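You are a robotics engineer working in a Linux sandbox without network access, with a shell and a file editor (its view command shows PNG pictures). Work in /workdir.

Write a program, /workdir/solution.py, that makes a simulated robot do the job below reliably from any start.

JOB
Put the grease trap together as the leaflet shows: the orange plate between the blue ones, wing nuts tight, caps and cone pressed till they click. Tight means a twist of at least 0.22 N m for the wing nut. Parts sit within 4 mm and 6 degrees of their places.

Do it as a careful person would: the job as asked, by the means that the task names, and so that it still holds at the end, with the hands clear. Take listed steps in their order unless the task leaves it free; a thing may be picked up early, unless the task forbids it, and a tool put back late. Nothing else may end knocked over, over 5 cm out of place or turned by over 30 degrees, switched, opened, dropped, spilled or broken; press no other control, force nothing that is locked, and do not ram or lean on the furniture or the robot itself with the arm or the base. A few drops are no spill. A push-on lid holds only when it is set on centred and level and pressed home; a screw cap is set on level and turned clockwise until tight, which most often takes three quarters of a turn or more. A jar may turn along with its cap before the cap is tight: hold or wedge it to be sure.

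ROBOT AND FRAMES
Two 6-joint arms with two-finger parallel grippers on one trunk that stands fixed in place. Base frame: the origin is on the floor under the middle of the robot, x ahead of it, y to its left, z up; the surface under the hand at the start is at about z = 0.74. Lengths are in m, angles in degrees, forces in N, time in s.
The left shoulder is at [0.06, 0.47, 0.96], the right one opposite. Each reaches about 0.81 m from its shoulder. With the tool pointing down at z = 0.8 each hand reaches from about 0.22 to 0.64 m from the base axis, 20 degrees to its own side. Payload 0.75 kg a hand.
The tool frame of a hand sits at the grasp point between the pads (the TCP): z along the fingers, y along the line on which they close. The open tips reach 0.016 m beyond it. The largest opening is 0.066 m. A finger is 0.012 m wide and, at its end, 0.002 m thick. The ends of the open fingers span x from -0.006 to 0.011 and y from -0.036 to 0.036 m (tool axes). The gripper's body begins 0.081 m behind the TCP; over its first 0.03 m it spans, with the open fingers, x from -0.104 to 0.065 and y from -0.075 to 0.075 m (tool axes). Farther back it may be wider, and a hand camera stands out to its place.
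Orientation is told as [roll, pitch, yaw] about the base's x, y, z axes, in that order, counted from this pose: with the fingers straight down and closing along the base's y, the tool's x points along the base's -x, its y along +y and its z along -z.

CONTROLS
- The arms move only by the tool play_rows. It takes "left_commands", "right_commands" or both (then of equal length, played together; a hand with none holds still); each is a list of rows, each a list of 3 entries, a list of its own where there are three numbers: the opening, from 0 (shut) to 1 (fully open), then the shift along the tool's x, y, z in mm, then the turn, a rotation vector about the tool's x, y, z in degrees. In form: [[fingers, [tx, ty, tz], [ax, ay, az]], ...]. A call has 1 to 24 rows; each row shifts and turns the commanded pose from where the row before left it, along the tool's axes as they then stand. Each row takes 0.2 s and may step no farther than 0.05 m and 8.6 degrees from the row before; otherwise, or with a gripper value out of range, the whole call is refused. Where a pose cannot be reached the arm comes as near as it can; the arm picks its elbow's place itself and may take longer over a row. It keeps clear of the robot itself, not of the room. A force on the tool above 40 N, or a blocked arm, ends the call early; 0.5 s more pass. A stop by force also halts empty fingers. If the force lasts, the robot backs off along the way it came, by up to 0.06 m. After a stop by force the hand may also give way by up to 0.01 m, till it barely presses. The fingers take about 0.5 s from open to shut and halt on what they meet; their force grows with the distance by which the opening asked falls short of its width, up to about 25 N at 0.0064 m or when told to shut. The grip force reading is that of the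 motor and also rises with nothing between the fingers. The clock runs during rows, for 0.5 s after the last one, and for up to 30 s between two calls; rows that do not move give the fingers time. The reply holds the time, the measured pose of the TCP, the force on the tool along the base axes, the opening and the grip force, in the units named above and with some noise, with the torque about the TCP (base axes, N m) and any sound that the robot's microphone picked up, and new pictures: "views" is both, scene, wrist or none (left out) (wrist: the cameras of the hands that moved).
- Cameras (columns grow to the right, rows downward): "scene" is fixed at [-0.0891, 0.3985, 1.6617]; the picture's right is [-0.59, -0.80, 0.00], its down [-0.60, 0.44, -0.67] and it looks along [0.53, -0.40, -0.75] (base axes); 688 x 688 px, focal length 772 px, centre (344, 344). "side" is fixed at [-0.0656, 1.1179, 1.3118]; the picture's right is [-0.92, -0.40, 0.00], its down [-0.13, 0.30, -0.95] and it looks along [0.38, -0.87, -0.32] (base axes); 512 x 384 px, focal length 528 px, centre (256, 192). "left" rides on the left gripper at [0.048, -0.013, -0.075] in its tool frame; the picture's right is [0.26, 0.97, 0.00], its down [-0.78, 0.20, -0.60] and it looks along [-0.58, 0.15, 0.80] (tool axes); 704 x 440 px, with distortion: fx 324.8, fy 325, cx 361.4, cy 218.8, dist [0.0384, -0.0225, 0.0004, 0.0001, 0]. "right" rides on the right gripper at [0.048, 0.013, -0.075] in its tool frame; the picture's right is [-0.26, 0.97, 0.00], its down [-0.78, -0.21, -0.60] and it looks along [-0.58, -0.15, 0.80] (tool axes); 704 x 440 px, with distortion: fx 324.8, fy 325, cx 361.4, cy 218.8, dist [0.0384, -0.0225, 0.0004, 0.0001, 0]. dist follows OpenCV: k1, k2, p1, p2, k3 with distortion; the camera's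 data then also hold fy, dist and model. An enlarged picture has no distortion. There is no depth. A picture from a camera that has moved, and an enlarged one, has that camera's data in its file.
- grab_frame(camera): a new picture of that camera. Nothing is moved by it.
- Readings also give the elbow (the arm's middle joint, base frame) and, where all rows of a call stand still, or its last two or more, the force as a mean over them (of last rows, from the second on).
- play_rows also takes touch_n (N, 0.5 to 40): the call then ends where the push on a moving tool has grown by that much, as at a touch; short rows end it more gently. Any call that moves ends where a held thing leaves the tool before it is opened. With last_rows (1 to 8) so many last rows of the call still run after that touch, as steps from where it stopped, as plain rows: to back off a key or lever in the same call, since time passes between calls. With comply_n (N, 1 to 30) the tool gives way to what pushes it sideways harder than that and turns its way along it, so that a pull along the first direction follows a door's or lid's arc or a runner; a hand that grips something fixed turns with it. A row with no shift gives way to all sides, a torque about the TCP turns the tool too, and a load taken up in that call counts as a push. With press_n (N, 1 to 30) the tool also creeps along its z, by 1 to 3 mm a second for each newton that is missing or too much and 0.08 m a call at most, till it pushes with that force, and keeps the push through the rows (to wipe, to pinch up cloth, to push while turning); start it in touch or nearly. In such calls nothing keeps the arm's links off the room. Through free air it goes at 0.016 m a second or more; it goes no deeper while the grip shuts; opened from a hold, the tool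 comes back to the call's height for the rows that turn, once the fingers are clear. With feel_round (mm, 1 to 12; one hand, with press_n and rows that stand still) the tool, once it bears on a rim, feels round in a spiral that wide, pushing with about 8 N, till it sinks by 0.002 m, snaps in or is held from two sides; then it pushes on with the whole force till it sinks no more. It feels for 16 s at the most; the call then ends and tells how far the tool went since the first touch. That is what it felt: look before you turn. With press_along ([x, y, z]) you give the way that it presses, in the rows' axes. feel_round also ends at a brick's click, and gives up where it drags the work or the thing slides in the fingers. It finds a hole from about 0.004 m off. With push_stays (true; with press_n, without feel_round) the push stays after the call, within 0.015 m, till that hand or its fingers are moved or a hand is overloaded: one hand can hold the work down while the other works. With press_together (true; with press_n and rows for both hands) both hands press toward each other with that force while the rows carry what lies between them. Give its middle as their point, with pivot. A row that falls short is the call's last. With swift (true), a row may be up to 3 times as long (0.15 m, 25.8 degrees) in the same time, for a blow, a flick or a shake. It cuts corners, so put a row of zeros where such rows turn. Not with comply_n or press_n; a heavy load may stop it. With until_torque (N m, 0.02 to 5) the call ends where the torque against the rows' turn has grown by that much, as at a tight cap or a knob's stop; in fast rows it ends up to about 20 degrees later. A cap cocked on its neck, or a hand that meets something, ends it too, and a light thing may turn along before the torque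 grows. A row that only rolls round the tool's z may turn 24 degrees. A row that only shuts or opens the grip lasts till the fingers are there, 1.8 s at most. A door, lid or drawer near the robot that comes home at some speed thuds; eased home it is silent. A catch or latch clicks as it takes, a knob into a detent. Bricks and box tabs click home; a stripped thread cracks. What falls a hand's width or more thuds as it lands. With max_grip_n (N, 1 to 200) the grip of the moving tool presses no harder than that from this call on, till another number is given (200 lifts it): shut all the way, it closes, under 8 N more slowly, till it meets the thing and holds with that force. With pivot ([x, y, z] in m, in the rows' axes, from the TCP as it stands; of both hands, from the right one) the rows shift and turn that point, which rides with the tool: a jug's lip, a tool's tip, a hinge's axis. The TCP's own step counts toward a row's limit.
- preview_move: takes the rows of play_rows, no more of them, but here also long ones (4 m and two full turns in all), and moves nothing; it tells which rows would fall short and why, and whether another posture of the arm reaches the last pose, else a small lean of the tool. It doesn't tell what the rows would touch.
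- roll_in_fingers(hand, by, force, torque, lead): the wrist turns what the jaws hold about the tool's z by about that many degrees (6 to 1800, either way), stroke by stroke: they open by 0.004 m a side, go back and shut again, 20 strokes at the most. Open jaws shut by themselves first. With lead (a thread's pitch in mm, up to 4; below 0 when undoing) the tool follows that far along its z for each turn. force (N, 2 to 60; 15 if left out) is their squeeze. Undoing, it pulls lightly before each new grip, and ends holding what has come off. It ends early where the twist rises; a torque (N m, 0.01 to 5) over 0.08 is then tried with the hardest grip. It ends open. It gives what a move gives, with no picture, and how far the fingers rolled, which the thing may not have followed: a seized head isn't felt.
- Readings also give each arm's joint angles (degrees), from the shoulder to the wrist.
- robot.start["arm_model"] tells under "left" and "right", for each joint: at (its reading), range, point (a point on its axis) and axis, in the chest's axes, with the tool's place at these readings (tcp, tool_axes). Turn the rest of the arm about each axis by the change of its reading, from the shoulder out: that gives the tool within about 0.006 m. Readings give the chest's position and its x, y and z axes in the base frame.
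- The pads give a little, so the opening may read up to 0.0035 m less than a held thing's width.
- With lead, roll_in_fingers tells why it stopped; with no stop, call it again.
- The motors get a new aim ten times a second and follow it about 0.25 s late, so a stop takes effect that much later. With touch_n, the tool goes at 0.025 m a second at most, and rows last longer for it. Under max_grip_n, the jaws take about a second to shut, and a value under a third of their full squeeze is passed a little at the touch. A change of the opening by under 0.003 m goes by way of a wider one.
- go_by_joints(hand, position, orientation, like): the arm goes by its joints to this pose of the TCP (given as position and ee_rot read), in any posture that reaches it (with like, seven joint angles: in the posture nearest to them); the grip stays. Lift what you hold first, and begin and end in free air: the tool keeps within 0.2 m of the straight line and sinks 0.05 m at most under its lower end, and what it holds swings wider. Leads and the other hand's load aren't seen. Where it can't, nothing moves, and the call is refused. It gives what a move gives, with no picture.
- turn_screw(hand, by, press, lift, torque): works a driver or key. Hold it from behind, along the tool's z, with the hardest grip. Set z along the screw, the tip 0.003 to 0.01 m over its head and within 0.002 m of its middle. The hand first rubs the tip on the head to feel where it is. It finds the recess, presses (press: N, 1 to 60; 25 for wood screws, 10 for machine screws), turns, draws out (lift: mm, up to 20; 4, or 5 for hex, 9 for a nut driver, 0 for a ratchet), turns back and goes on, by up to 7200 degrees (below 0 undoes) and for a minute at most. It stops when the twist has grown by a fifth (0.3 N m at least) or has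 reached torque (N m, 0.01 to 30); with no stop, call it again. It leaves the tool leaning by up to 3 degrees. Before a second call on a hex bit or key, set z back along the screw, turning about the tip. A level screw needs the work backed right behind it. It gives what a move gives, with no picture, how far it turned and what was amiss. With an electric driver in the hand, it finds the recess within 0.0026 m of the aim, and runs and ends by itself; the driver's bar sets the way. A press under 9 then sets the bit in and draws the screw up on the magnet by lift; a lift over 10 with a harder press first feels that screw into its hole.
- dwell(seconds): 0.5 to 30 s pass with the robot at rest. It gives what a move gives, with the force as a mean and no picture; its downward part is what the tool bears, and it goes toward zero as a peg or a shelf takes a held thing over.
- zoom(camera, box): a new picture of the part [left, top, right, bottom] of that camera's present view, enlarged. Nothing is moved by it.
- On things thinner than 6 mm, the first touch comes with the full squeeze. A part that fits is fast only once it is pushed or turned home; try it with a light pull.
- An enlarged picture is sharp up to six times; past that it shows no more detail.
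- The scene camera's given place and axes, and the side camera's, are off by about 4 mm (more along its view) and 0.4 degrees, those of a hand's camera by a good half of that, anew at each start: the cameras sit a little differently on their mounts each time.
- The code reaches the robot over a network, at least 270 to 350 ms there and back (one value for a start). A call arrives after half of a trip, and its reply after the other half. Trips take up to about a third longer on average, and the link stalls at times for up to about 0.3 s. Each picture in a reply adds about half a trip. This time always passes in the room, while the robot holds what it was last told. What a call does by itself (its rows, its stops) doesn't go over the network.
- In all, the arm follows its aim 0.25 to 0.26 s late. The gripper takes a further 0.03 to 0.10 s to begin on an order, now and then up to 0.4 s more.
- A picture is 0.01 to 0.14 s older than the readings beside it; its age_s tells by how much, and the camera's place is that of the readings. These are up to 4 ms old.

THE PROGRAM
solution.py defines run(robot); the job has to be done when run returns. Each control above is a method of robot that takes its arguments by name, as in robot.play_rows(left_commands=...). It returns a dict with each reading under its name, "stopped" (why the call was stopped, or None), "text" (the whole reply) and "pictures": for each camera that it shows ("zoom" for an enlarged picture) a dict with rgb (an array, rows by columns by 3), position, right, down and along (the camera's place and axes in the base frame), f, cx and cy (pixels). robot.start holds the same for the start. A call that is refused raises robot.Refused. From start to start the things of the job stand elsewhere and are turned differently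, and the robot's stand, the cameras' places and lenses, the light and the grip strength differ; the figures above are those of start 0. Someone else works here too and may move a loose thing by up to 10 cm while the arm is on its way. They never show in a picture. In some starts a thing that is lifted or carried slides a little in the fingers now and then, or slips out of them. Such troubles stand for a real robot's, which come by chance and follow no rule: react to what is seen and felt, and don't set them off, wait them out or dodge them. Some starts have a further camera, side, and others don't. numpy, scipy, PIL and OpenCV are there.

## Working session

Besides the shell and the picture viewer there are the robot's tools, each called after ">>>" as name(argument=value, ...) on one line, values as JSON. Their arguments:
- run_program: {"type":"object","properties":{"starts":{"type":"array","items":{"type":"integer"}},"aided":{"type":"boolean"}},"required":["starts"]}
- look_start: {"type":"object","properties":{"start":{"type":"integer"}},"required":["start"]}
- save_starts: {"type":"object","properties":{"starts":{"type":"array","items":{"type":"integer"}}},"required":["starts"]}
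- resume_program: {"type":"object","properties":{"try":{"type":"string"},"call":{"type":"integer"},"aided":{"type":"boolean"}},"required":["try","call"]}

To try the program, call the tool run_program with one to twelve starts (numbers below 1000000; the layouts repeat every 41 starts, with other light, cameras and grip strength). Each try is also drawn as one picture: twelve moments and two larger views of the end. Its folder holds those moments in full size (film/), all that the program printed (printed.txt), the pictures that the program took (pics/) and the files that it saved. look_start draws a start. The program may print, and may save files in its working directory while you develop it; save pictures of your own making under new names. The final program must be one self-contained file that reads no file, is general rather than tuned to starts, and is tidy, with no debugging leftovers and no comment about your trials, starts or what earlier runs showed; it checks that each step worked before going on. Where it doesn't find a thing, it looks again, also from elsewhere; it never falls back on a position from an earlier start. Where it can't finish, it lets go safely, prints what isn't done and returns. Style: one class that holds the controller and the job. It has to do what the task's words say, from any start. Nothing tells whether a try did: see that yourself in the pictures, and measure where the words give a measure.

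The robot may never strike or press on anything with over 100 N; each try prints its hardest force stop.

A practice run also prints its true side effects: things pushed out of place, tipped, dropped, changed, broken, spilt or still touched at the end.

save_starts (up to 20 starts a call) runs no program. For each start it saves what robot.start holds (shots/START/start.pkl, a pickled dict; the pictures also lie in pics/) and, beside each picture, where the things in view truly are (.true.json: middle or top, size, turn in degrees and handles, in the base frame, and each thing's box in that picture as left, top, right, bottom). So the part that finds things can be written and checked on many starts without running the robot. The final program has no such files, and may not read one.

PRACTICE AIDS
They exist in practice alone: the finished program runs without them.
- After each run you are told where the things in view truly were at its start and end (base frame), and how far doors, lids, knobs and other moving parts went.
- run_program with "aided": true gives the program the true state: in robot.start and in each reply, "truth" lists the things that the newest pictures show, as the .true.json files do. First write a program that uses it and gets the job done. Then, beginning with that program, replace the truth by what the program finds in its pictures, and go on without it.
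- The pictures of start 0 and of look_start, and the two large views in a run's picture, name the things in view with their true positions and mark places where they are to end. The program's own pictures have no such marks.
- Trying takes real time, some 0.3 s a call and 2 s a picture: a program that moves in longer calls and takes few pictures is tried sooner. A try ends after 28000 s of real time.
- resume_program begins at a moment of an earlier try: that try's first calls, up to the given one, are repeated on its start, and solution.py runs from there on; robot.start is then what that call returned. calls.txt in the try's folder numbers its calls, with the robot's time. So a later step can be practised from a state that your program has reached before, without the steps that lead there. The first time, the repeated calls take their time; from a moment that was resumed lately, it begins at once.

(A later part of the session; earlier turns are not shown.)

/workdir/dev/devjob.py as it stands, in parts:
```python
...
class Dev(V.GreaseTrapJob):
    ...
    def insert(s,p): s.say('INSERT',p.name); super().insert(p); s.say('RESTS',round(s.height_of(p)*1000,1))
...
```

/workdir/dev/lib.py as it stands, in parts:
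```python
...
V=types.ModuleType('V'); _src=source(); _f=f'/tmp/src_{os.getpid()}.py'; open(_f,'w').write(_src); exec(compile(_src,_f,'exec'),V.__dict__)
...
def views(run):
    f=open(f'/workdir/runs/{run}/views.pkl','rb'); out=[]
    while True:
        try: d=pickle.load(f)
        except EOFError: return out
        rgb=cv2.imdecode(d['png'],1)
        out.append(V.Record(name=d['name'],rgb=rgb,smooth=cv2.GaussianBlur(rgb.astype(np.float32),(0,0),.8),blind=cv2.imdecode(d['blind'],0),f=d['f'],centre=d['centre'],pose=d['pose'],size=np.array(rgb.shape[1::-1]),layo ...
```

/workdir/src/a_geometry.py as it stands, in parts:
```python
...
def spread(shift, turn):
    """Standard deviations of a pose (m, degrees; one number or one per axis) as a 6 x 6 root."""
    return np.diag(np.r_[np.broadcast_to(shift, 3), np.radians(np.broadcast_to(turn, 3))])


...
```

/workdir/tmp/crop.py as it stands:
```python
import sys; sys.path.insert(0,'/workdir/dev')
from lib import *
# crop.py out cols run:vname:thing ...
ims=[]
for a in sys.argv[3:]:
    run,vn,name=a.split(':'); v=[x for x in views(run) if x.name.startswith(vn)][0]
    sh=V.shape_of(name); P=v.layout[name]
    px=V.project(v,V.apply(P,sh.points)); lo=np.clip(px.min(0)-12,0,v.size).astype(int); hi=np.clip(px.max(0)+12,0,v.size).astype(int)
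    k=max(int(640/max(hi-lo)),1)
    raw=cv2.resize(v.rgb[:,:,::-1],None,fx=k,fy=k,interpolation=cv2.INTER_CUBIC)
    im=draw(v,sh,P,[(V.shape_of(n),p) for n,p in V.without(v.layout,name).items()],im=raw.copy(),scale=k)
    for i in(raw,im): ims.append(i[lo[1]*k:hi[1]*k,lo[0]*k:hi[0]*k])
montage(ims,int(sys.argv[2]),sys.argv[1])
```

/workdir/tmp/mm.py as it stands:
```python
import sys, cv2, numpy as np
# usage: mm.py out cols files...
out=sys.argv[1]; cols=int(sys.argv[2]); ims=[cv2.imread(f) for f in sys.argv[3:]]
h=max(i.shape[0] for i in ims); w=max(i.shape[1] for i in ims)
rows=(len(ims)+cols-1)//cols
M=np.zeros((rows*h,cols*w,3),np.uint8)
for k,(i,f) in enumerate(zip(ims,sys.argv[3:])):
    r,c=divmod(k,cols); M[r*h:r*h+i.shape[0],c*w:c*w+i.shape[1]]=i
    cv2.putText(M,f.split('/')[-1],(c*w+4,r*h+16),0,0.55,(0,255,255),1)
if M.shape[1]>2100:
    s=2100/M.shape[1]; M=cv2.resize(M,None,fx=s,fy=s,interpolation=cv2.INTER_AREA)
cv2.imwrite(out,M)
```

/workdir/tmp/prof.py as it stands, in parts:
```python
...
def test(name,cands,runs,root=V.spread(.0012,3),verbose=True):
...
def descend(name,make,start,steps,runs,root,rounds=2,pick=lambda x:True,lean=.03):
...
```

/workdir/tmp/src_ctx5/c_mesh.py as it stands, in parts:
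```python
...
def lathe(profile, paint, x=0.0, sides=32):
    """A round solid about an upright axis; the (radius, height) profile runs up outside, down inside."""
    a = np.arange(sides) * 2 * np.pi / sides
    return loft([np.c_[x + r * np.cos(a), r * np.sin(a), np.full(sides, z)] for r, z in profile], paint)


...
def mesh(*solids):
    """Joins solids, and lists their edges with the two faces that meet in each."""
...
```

View /workdir/runs/030_start1/film.png

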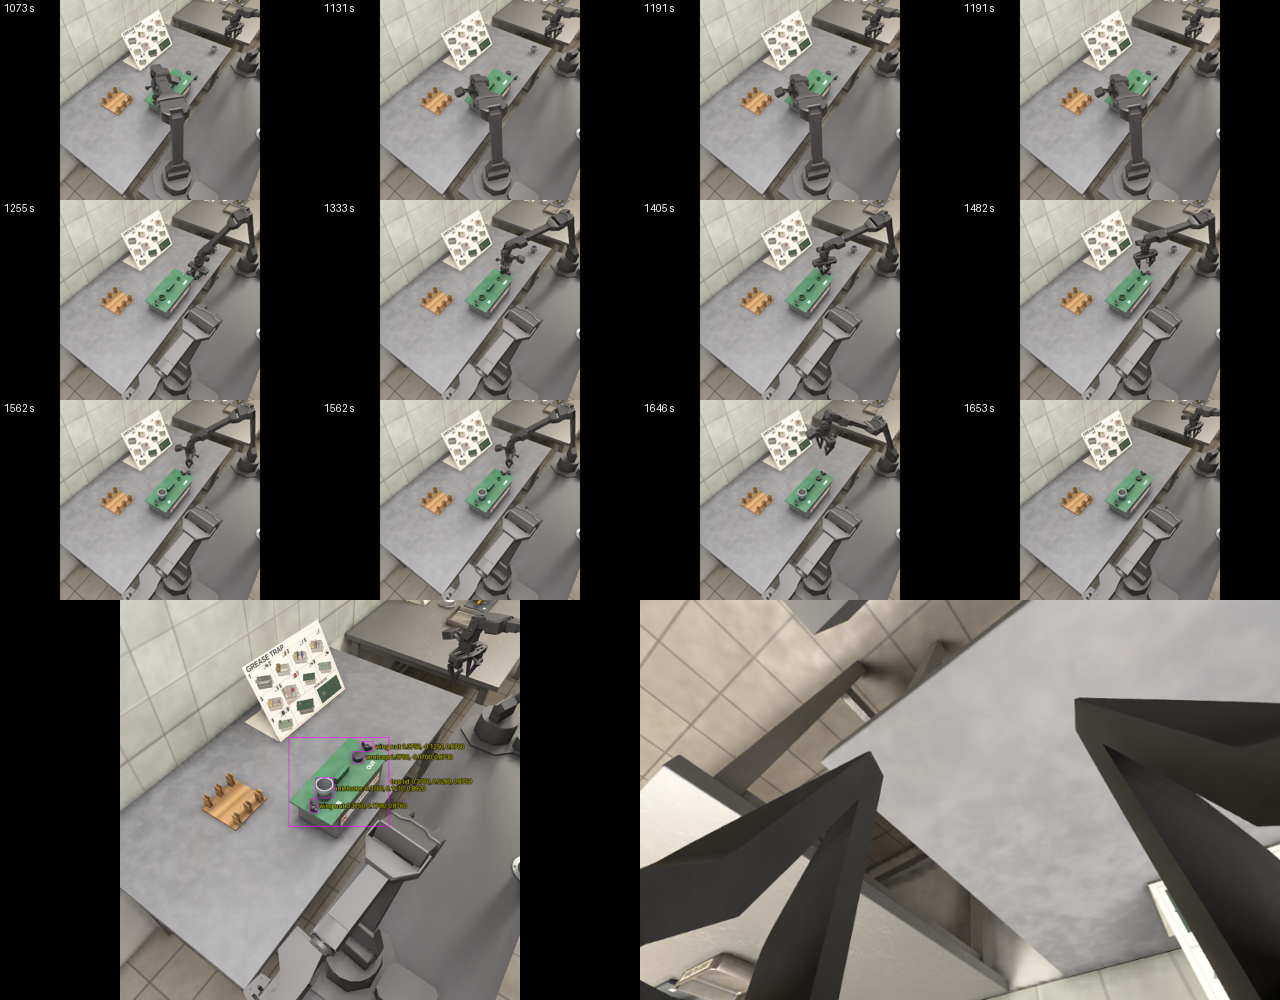

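```bash
cd /workdir; grep -B1 -A0 "picture" runs/030_start1/log.txt | grep picture | tail -12; grep -n '!!' runs/030_start1/log.txt | cut -c1-330; sed -n '/\[571 /,/\[589 /p' runs/030_start1/log.txt | cut -c1-150
```

```text
[667 t1489 r555] picture v121_right.jpg
[672 t1497 r566] picture v122_right.jpg
[676 t1514 r590] picture v123_right.jpg
[679 t1518 r598] picture v124_scene.jpg
[680 t1518 r603] picture v125_right.jpg
[695 t1546 r647] picture v126_right.jpg
[700 t1564 r667] picture v127_right.jpg
[706 t1573 r678] picture v128_right.jpg
[708 t1580 r690] picture v129_right.jpg
[710 t1582 r696] picture v130_scene.jpg
[711 t1582 r700] picture v131_right.jpg
[721 t1599 r728] picture v132_right.jpg
38:[554 t1204 r160]   !! play_rows stopped in row 8 (left hand): the torque grew by the amount asked; the commanded pose is now the measured one {}
110:[607 t1333 r323]   !! play_rows None {'the right tool went since the first touch': [-0.0001, 0.0003, -0.0009]}
159:[652 t1462 r514]   !! play_rows stopped in row 13 (right hand): the torque grew by the amount asked; the commanded pose is now the measured one {}
209:[689 t1538 r634]   !! play_rows stopped in row 4 (right hand): it sank and bears again, or is held from two sides; the commanded pose is now the measured one {'the right tool went since the first touch': [0.0001, -0.0015, -0.0141], 'heard': 'snap'}
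248:[715 t1591 r713]   !! play_rows stopped in row 4 (right hand): it sank and bears again, or is held from two sides; the commanded pose is now the measured one {'the right tool went since the first touch': [0.0001, -0.0002, -0.0007], 'heard': 'snap'}
[571 t1250 r219] picture v104_right.jpg
[571 t1250 r220]    nut out    ok  m0.76 n156 s3 step [-0.38 -0.53  0.68] [ 0.04 -0.28  0.48] | est-true [ 7.92 -5.45 -0.16] yaw 0 lean 0.0/0
[571 t1250 r220]    vent       ok  m0.94 n71 s5 step [ 0.37 -0.53 -1.31] [-0.03  0.35 -0.43] | est-true [ 9.07 -6.02 -0.94] yaw 75 lean 0.0/0
[572 t1253 r222]  drive r  3 to [ 0.34 -0.26  0.79] miss [ 0.65 -0.49  0.52] [-0.2 -0.1  0.3] F [1.7 0.1 3.7] op 33.0 
[573 t1255 r223]  drive r  3 to [ 0.34 -0.26  0.76] miss [-0.05  0.4   0.86] [0.3 0.  0.1] F [1.3 1.2 2.5] op 33.0 
[574 t1256 r225]  opening 0 [17.9]
[575 t1258 r228]  drive r  5 to [ 0.34 -0.26  0.79] miss [-1.23 -1.71 -2.48] [-0.3  0.3  0.1] F [ 0.8 -0.2 -5.6] op 17.9 {'rest': 2}
[576 t1258 r229] picture v105_right.jpg
[576 t1258 r230]    nut out    ok  m0.87 n188 s2 step [0.21 0.78 0.62] [ 0.11  0.52 -0.73] | est-true [ 8.16 -4.63  1.02] yaw -0 lean 0.9/1
[576 t1258 r230] SET DOWN nut out right [ 0.3  -0.23  0.74]
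[578 t1268 r240]  drive r 32 to [ 0.31 -0.23  0.79] miss [0.77 0.61 1.9 ] [-0.1 -0.1 -0.1] F [1.1 0.8 3.6] op 17.9 {'rest': 2}
[579 t1268 r241] picture v106_right.jpg
[579 t1268 r241]    nut out    ok  m0.81 n188 s1 step [ 0.04  0.01 -0.2 ] [ 0.21 -0.45  0.04] | est-true [ 9.   -4.46  0.32] yaw -0 lean 0.5/1
[580 t1270 r244]  drive r  4 to [ 0.31 -0.23  0.76] miss [-0.03  0.43  0.53] [ 0.3 -0.1 -0.3] F [1.4 1.8 3.8] op 17.9 
[581 t1272 r245]  drive r  1 to [ 0.31 -0.23  0.76] miss [-1.44 -1.19 -0.66] [-0.1  0.3  0.1] F [-3.8 -2.9  3. ] op 17.9 {'free': False}
[582 t1273 r247]  drive r  1 to [ 0.31 -0.23  0.76] miss [-0.44 -0.49  2.11] [0.  0.1 0.1] F [-5.1 -3.7 13.2] op 17.9 {'free': False}
[583 t1274 r248]  drive r  1 to [ 0.31 -0.23  0.76] miss [0.1 0.1 0.1] [-0. -0. -0.] F [-0.4 -1.2  3.4] op 17.9 {'free': False}
[584 t1276 r250]  opening 27.0 [27.0]
[585 t1278 r252]  drive r  6 to [ 0.31 -0.23  0.79] miss [-0.56 -1.21 -1.1 ] [-0.4  0.   0.3] F [-0.7  0.6 -6.2] op 27.0 
[586 t1280 r253]  drive r  3 to [ 0.31 -0.23  0.81] miss [-0.1   1.04 -0.11] [ 0.1  0.1 -0.1] F [ 0.   0.7 -5.7] op 66.0 {'rest': 2}
[587 t1280 r255] picture v107_right.jpg
[587 t1280 r255]    tank       ok  m0.65 n61 s21 step [-5.56 -2.15  0.79] [-0.26 -0.08  1.1 ] | est-true [10.27 -6.35  0.69] yaw -1 lean 0.0/0
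[587 t1280 r255]    nut out    ok  m0.77 n160 s2 step [1.19 3.12 0.43] [ 0.02  0.   -0.24] | est-true [ 9.81 -3.1  -0.1 ] yaw -0 lean 0.0/0
[587 t1280 r255] TAKE nut out right tilt 0 cost 3.3
[588 t1283 r256]  drive r  2 to [ 0.31 -0.23  0.81] miss [0.18 0.17 0.68] [-0.1  0.   0.3] F [ 5.7  5.3 -4.3] op 66.0 {'rest': 2}
[589 t1283 r258] picture v108_right.jpg
```

```bash
cd /workdir; ls runs/030_start1/*.jpg | tail -7 | xargs python3 tmp/mm.py tmp/m.png 3
```

```text
(no output)
```

View /workdir/tmp/m.png

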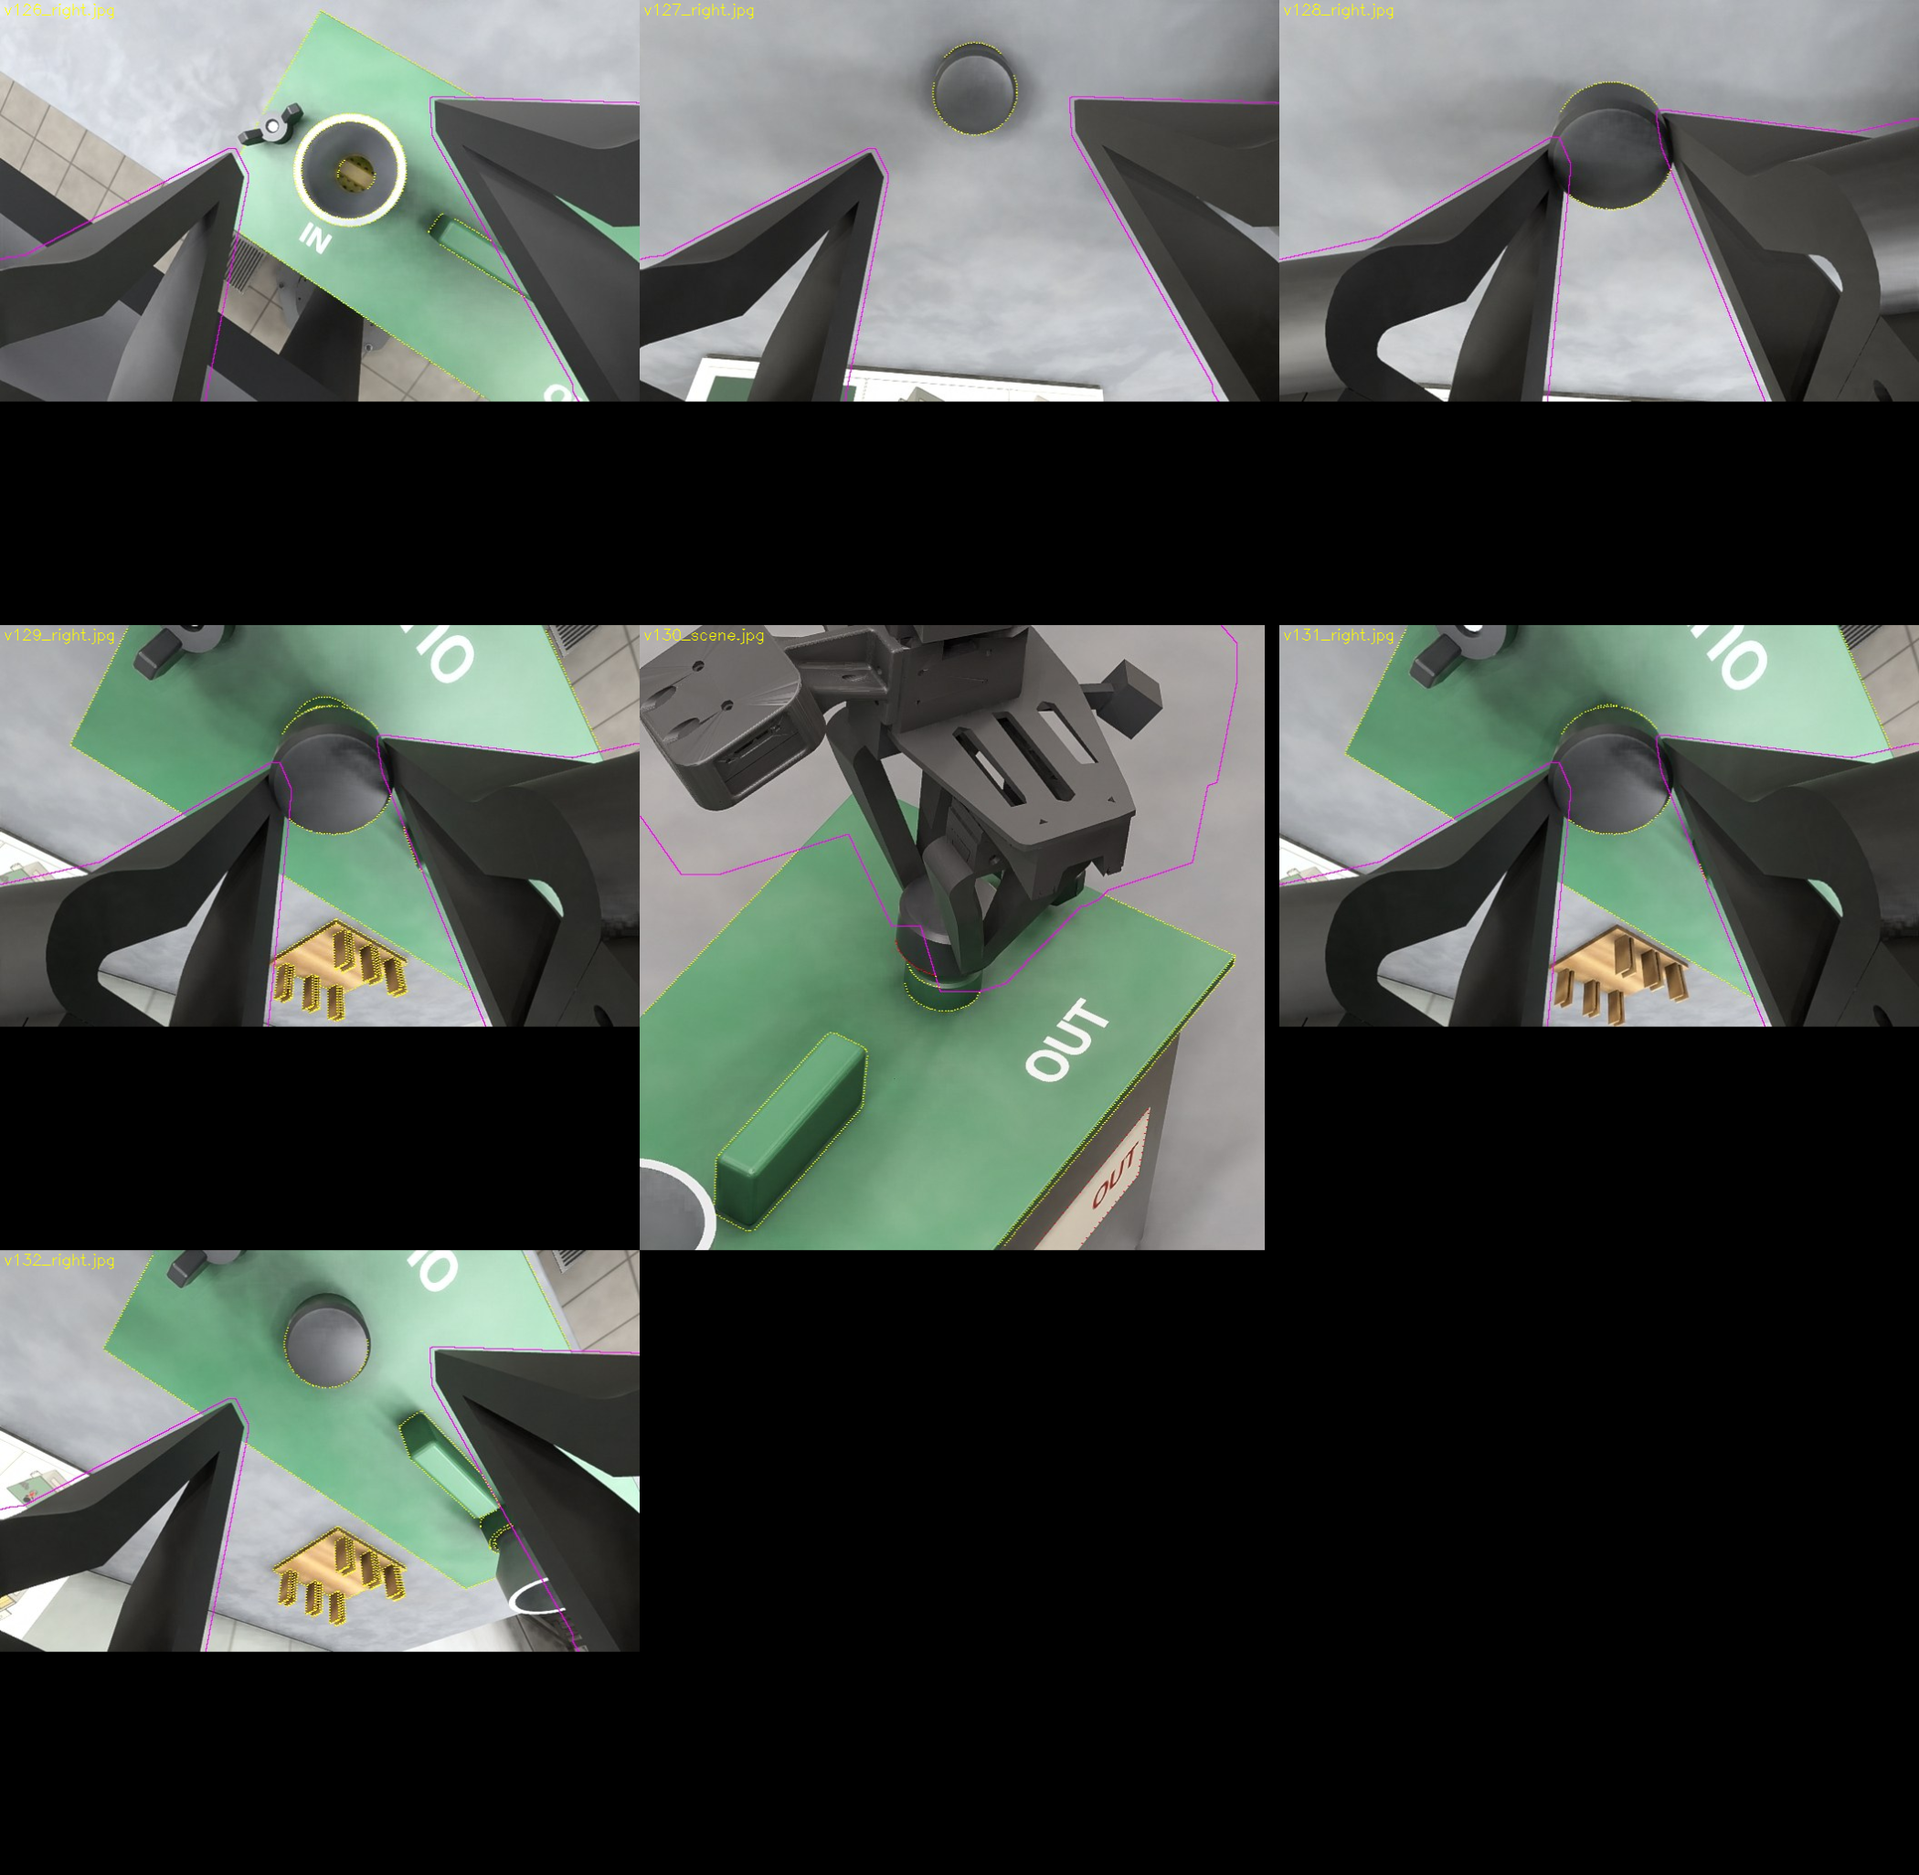

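```bash
cd /workdir; cat > tmp/prof5.py <<'E'
import sys; sys.path.insert(0,'/workdir/tmp')
from prof import *
runs=[os.path.basename(os.path.dirname(f)) for f in sorted(glob.glob('/workdir/runs/*/views.pkl'))]; runs=[r for r in runs if r[:3]>='018']
def vent(R,H,a,b): return V.mesh(V.lathe([(R,0),(R,H-a),(R-b,H)],V.BLACK))
print(V.SHAPES['vent'].high)
test('vent',{'old':V.SHAPES['vent'],'sharp':V.mesh(V.lathe([(17.6,0),(17.6,17)],V.BLACK)),'ch':vent(17.8,17,1.5,.7)},runs,root=V.spread(.002,2))
descend('vent',vent,dict(R=17.8,H=17,a=1.5,b=.7),dict(R=.4,H=.8,a=.6,b=.3),runs,V.spread(.002,2),lean=.01)
E
OMP_NUM_THREADS=1 python3 tmp/prof5.py; python3 tmp/crop.py tmp/m.png 4 030_start1:v127:vent 030_start1:v104:vent 030_start1:v128:vent 030_start1:v132:vent
```

```text
[0.02 0.02 0.02]
old 9 match 0.807 lean 2.07 shift 0.85
     019v011_s:0.95/1.7 019v011_s:0.90/1.4 022v033_r:0.94/1.9 030v104_r:0.95/2.3 030v127_r:0.94/0.3 030v128_r:0.96/1.7 030v129_r:0.56/0.6 030v131_r:0.45/3.8 030v132_r:0.62/5.0
sharp 9 match 0.748 lean 3.35 shift 0.94
     019v011_s:0.78/4.9 019v011_s:0.73/3.2 022v033_r:0.82/2.5 030v104_r:0.85/2.7 030v127_r:0.83/0.9 030v128_r:0.89/6.0 030v129_r:0.60/1.4 030v131_r:0.59/5.0 030v132_r:0.64/3.6
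ch 9 match 0.787 lean 3.74 shift 1.22
     019v011_s:0.83/3.4 019v011_s:0.80/4.0 022v033_r:0.87/4.0 030v104_r:0.87/3.9 030v127_r:0.85/4.2 030v128_r:0.90/3.7 030v129_r:0.64/4.5 030v131_r:0.62/2.3 030v132_r:0.69/3.6
10 views
{'R': 17.8, 'H': 17, 'a': 1.5, 'b': 0.7} 0.7539787434244482 [0.78 2.96]
H 17.8 0.756 [0.79 2.93]
b 1.0 0.788 [0.81 1.94]
R 17.6 0.789 [0.81 1.87]
{'R': 17.6, 'H': 17.8, 'a': 1.5, 'b': 1.0} 0.7894213368535558
```

View /workdir/tmp/m.png

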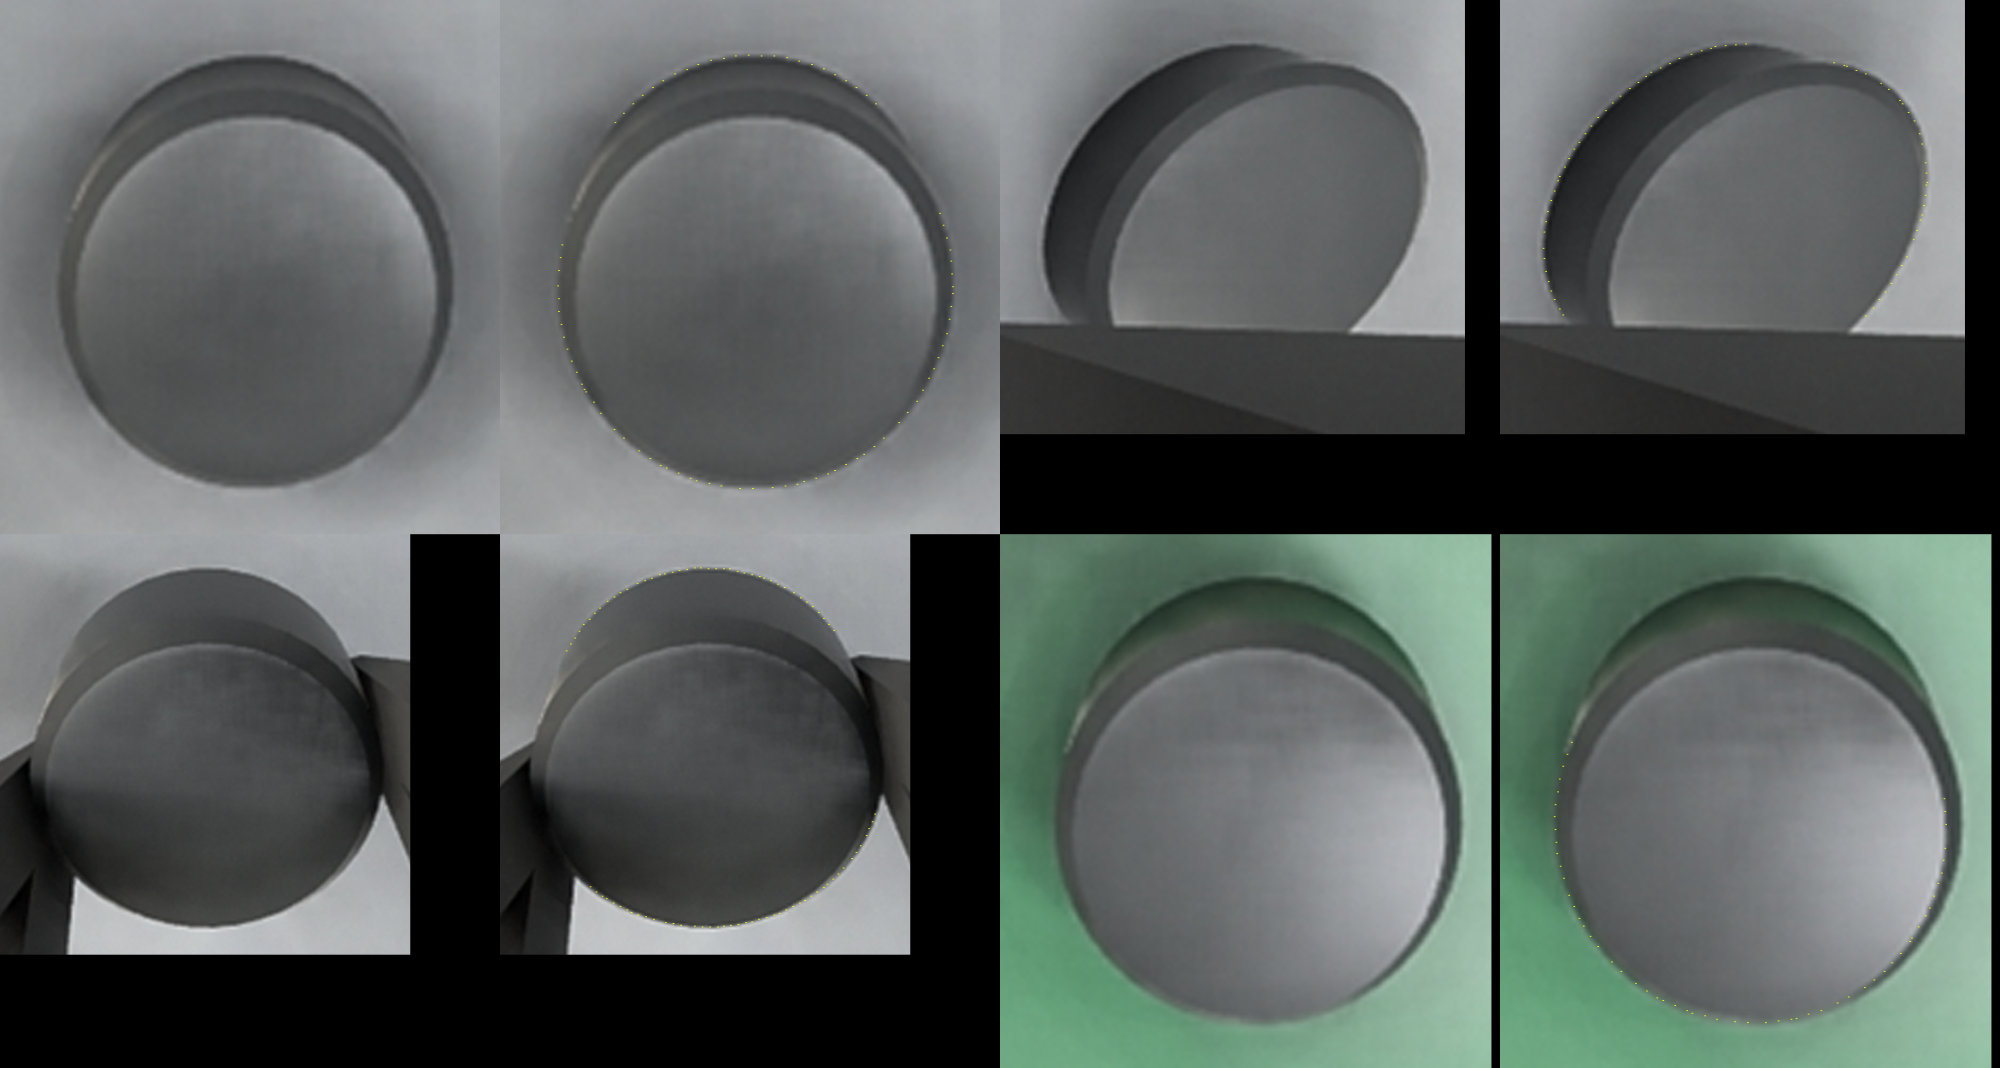

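```bash
cd /workdir; wc -l src/*.py dev/*.py; cat src/0_head.py src/a_geometry.py src/b_arm.py
```

```text
    19 src/0_head.py
   107 src/a_geometry.py
    99 src/b_arm.py
    86 src/c_mesh.py
    75 src/d_parts.py
   210 src/e_vision.py
   150 src/e_where.py
   366 src/f_plan.py
   262 src/g_core.py
    95 src/h_look.py
    91 src/i_find.py
   130 src/j_handle.py
   177 src/k_fit.py
    81 src/l_job.py
    36 dev/bundle.py
    86 dev/devjob.py
    28 dev/kin.py
    59 dev/lab.py
    36 dev/lib.py
    53 dev/shapes.py
    15 dev/sol_main.py
    19 dev/tour.py
  2280 total
"""Puts the grease trap together with two soft arms and their cameras."""
import math
from functools import lru_cache
from itertools import islice
from types import SimpleNamespace as Record

import cv2
import numpy as np
from scipy.linalg import block_diag
from scipy.spatial import ConvexHull, cKDTree
from scipy.spatial.transform import Rotation

BENCH = 0.74
NOTHING, STEEL, GREY, WHITE, BLACK, YELLOW, BLUE, ORANGE, GREEN, RED, WOOD, PAPER = range(12)
PAINTS = np.array([(125, 125, 127), (125, 125, 123), (120, 120, 125), (230, 230, 226), (38, 38, 38),
                   (215, 175, 35), (50, 100, 190), (215, 100, 35), (60, 120, 75), (230, 55, 45), (140, 105, 65),
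                   (215, 208, 195)], np.float32)


# ---------------------------------------------------------------- rigid motions

def rx(deg):
    c, s = math.cos(math.radians(deg)), math.sin(math.radians(deg))
    return np.array([[1, 0, 0], [0, c, -s], [0, s, c]])


def ry(deg):
    c, s = math.cos(math.radians(deg)), math.sin(math.radians(deg))
    return np.array([[c, 0, s], [0, 1, 0], [-s, 0, c]])


def rz(deg):
    c, s = math.cos(math.radians(deg)), math.sin(math.radians(deg))
    return np.array([[c, -s, 0], [s, c, 0], [0, 0, 1]])


def frame(at=(0, 0, 0), axes=None):
    T = np.eye(4)
    T[:3, 3] = at
    if axes is not None:
        T[:3, :3] = axes
    return T


def inv(T):
    return frame(-T[:3, :3].T @ T[:3, 3], T[:3, :3].T)


def apply(T, points):
    return np.asarray(points, float) @ T[:3, :3].T + T[:3, 3]


def shifted(T, by):
    return frame(T[:3, 3] + by, T[:3, :3])


def lifted(T, by):
    return shifted(T, [0, 0, by])


def distance(A, B):
    return float(np.linalg.norm(A[:3, 3] - B[:3, 3]))


def rotation(vector):
    return cv2.Rodrigues(np.asarray(vector, float))[0]


def turn_of(R):
    return Rotation.from_matrix(R).as_rotvec()


def twist(step, pivot):
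    """The motion that shifts by step[:3] and turns by step[3:] (radians) about the pivot."""
    R = rotation(step[3:])
    return frame(pivot - R @ pivot + step[:3], R)


def difference(A, B):
    """The shift and turn (radians), in base axes, that bring B onto A."""
    return np.r_[A[:3, 3] - B[:3, 3], turn_of(A[:3, :3] @ B[:3, :3].T)]


def blend(A, B, share):
    return twist(difference(B, A) * share, A[:3, 3]) @ A


def eased(count):
    """Shares up to 1 that start and end gently."""
    return 0.5 - 0.5 * np.cos(np.pi * np.arange(1, count + 1) / count)


def rolled(pose, angle, step):
    """Poses that turn about their own z axis by the angle, in steps of that size at most."""
    count = int(abs(angle) / step) + 1
    return [pose @ frame(axes=rz(angle * k / count)) for k in range(1, count + 1)]


def level_pose(seen, local):
    """The pose on the bench that brings two local points nearest to where they are seen."""
    seen, local = np.array(seen), np.array(local)
    turn = rz(np.degrees(math.atan2(*(seen[1] - seen[0])[1::-1]) - math.atan2(*(local[1] - local[0])[1::-1])))
    return frame([*(seen.mean(0) - turn @ local.mean(0))[:2], BENCH], turn)


def heading(T):
    return math.degrees(math.atan2(T[1, 0], T[0, 0]))


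def lean_of(T):
    return math.degrees(math.acos(np.clip(T[2, 2], -1, 1)))


def wrap(deg, period=360.0):
    return (deg + period / 2) % period - period / 2


def spread(shift, turn):
    """Standard deviations of a pose (m, degrees; one number or one per axis) as a 6 x 6 root."""
    return np.diag(np.r_[np.broadcast_to(shift, 3), np.radians(np.broadcast_to(turn, 3))])


def carried(pose, pivot):
    """Turns a small shift and turn in a pose's own frame into one in base axes about the pivot."""
    R = pose[:3, :3]
    return np.block([[R, np.cross(np.eye(3), pose[:3, 3] - pivot) @ R], [np.zeros((3, 3)), R]])
# ---------------------------------------------------------------- the arms

HANDS = ("left", "right")
SIDE = {"left": 1, "right": -1}
OTHER = {"left": "right", "right": "left"}
SHOULDER = {"left": np.array([0.06, 0.47, 0.96]), "right": np.array([0.06, -0.47, 0.96])}
UPPER_ARM, FOREARM, HAND_LENGTH, REACH, WIDEST = np.array([0.06, 0, 0.3]), 0.3, 0.1997, 0.597, 0.066
LIMITS = np.array([(-170, 170), (-100, 68), (4, 172), (-170, 170), (12, 123), (-171, 171)])
STIFFNESS = np.array([43, 265, 227, 10.4, 37, 10.4])
SLUGGISH = np.array([0, 0, 0, 2.5, 0, 0])
DOWN = np.diag([-1.0, 1, -1])
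FLANGE = ry(90)
LOCAL_ERROR = spread(0.0009, 0.28)


def chain(hand, q):
    """The tool's pose at these joint angles (degrees), and a point on and the direction of each axis."""
    waist = rz(q[0])
    upper = waist @ ry(q[1])
    fore = upper @ ry(q[2] - 90)
    wrung = fore @ rx(q[3])
    bent = wrung @ ry(q[4])
    shoulder = SHOULDER[hand]
    elbow = shoulder + upper @ UPPER_ARM
    wrist = elbow + fore[:, 0] * FOREARM
    return Record(tool=frame(wrist + bent[:, 0] * HAND_LENGTH, bent @ rx(q[5]) @ FLANGE), links=(upper, fore, wrung),
                  points=np.array([shoulder, shoulder, elbow, elbow, wrist, wrist]),
                  axes=np.array([waist[:, 2], upper[:, 1], fore[:, 1], fore[:, 0], bent[:, 1], bent[:, 0]]))


def wrist_of(hand, tool):
    return tool[:3, 3] - tool[:3, 2] * HAND_LENGTH - SHOULDER[hand]


def joints_for(hand, tool):
    """Joint angles with the elbow up; the arm is stretched toward a pose that lies too far."""
    wrist, upper = wrist_of(hand, tool), np.linalg.norm(UPPER_ARM)
    bend = math.acos(np.clip((wrist @ wrist - upper ** 2 - FOREARM ** 2) / (2 * upper * FOREARM), -1, 1))
    crook = math.atan2(UPPER_ARM[0], UPPER_ARM[2])
    lift = (math.atan2(math.hypot(wrist[0], wrist[1]), wrist[2]) - crook
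            - math.atan2(FOREARM * math.sin(bend), upper + FOREARM * math.cos(bend)))
    waist, lift, bend = np.degrees([math.atan2(wrist[1], wrist[0]), lift, bend + crook])
    M = (rz(waist) @ ry(lift + bend - 90)).T @ tool[:3, :3] @ FLANGE.T
    return np.r_[waist, lift, bend, np.degrees([math.atan2(M[1, 0], -M[2, 0]), math.acos(np.clip(M[0, 0], -1, 1)),
                                                math.atan2(M[0, 1], M[0, 2])])]


def jacobian(arm):
    return np.c_[np.cross(arm.axes, arm.tool[:3, 3] - arm.points), arm.axes].T


def weight_torques(arm):
    """Rough torques (N m) that the arm's own weight puts on its joints."""
    masses = ((8, (arm.points[1] + arm.points[2]) / 2, 2), (7, (arm.points[2] + arm.points[4]) / 2, 3),
              (9, apply(arm.tool, [-0.015, 0, -0.1]), 6))
    return sum(np.sum(arm.axes * np.cross(at - arm.points, [0, 0, -weight]), 1) * (np.arange(6) < carried)
               for weight, at, carried in masses)


def attitude(azimuth, tilt=0.0):
    """Tool axes with the fingers closing level, across `azimuth`, and their tips swung out along it."""
    return rz(azimuth) @ ry(-tilt) @ DOWN


def drawn_in(hand, tool, reach=0.603):
    """The pose, drawn level toward the shoulder if it lies too far."""
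    wrist = wrist_of(hand, tool)
    far, most = math.hypot(wrist[0], wrist[1]), math.sqrt(max(reach ** 2 - wrist[2] ** 2, 0.01))
    return shifted(tool, wrist * [1, 1, 0] * min(most / far - 1, 0))


def corners(x, y, z):
    return np.array([(a, b, c) for a in x for b in y for c in z]) / 1000


BLADE = np.vstack([corners((-27.5, 24.4), (7, 33), [-59]), corners((-1.3, 8.7), (0, 0.8), [16.5])])


def finger_pieces(opening):
    """Both fingers as convex pieces in the tool's frame: the blades first, then their roots."""
    knuckle = np.vstack([corners([17.6 + 10 * math.cos(a)], (7, 27), [-48.8 + 10 * math.sin(a)])
                         for a in np.radians(np.arange(-30, 151, 30))])
    return [(piece + [0, opening / 2, 0]) * [1, k, 1]
            for piece in (BLADE, knuckle, corners((-28, 21.5), (7, 27), (-74, -48))) for k in (1, -1)]


def body_pieces(hand):
    """The gripper's rail, its two camera housings and its motor, in the tool's frame."""
    return [corners((-33, 33), (-75, 75), (-112, -78)), corners((-108, -30), (-26, 26), (-145, -85)),
            corners((28, 68), np.array([-35, 9]) * SIDE[hand], (-108, -66)), corners((-32, 32), (-34, 34), (-220, -110))]


def link_pieces(arm):
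    """The upper arm and forearm as boxes in the base frame."""
    upper, fore, wrung = arm.links
    return [apply(frame(arm.points[1], upper), corners((-30, 30), (-55, 55), (-90, 330))),
            apply(frame(arm.points[2], upper), corners((-90, 30), (-55, 55), (-32, 32))),
            apply(frame(arm.points[2], fore), corners((-25, 200), (-52, 52), (-30, 30))),
            apply(frame(arm.points[4], wrung), corners((-120, 20), (-36, 36), (-28, 28)))]
```

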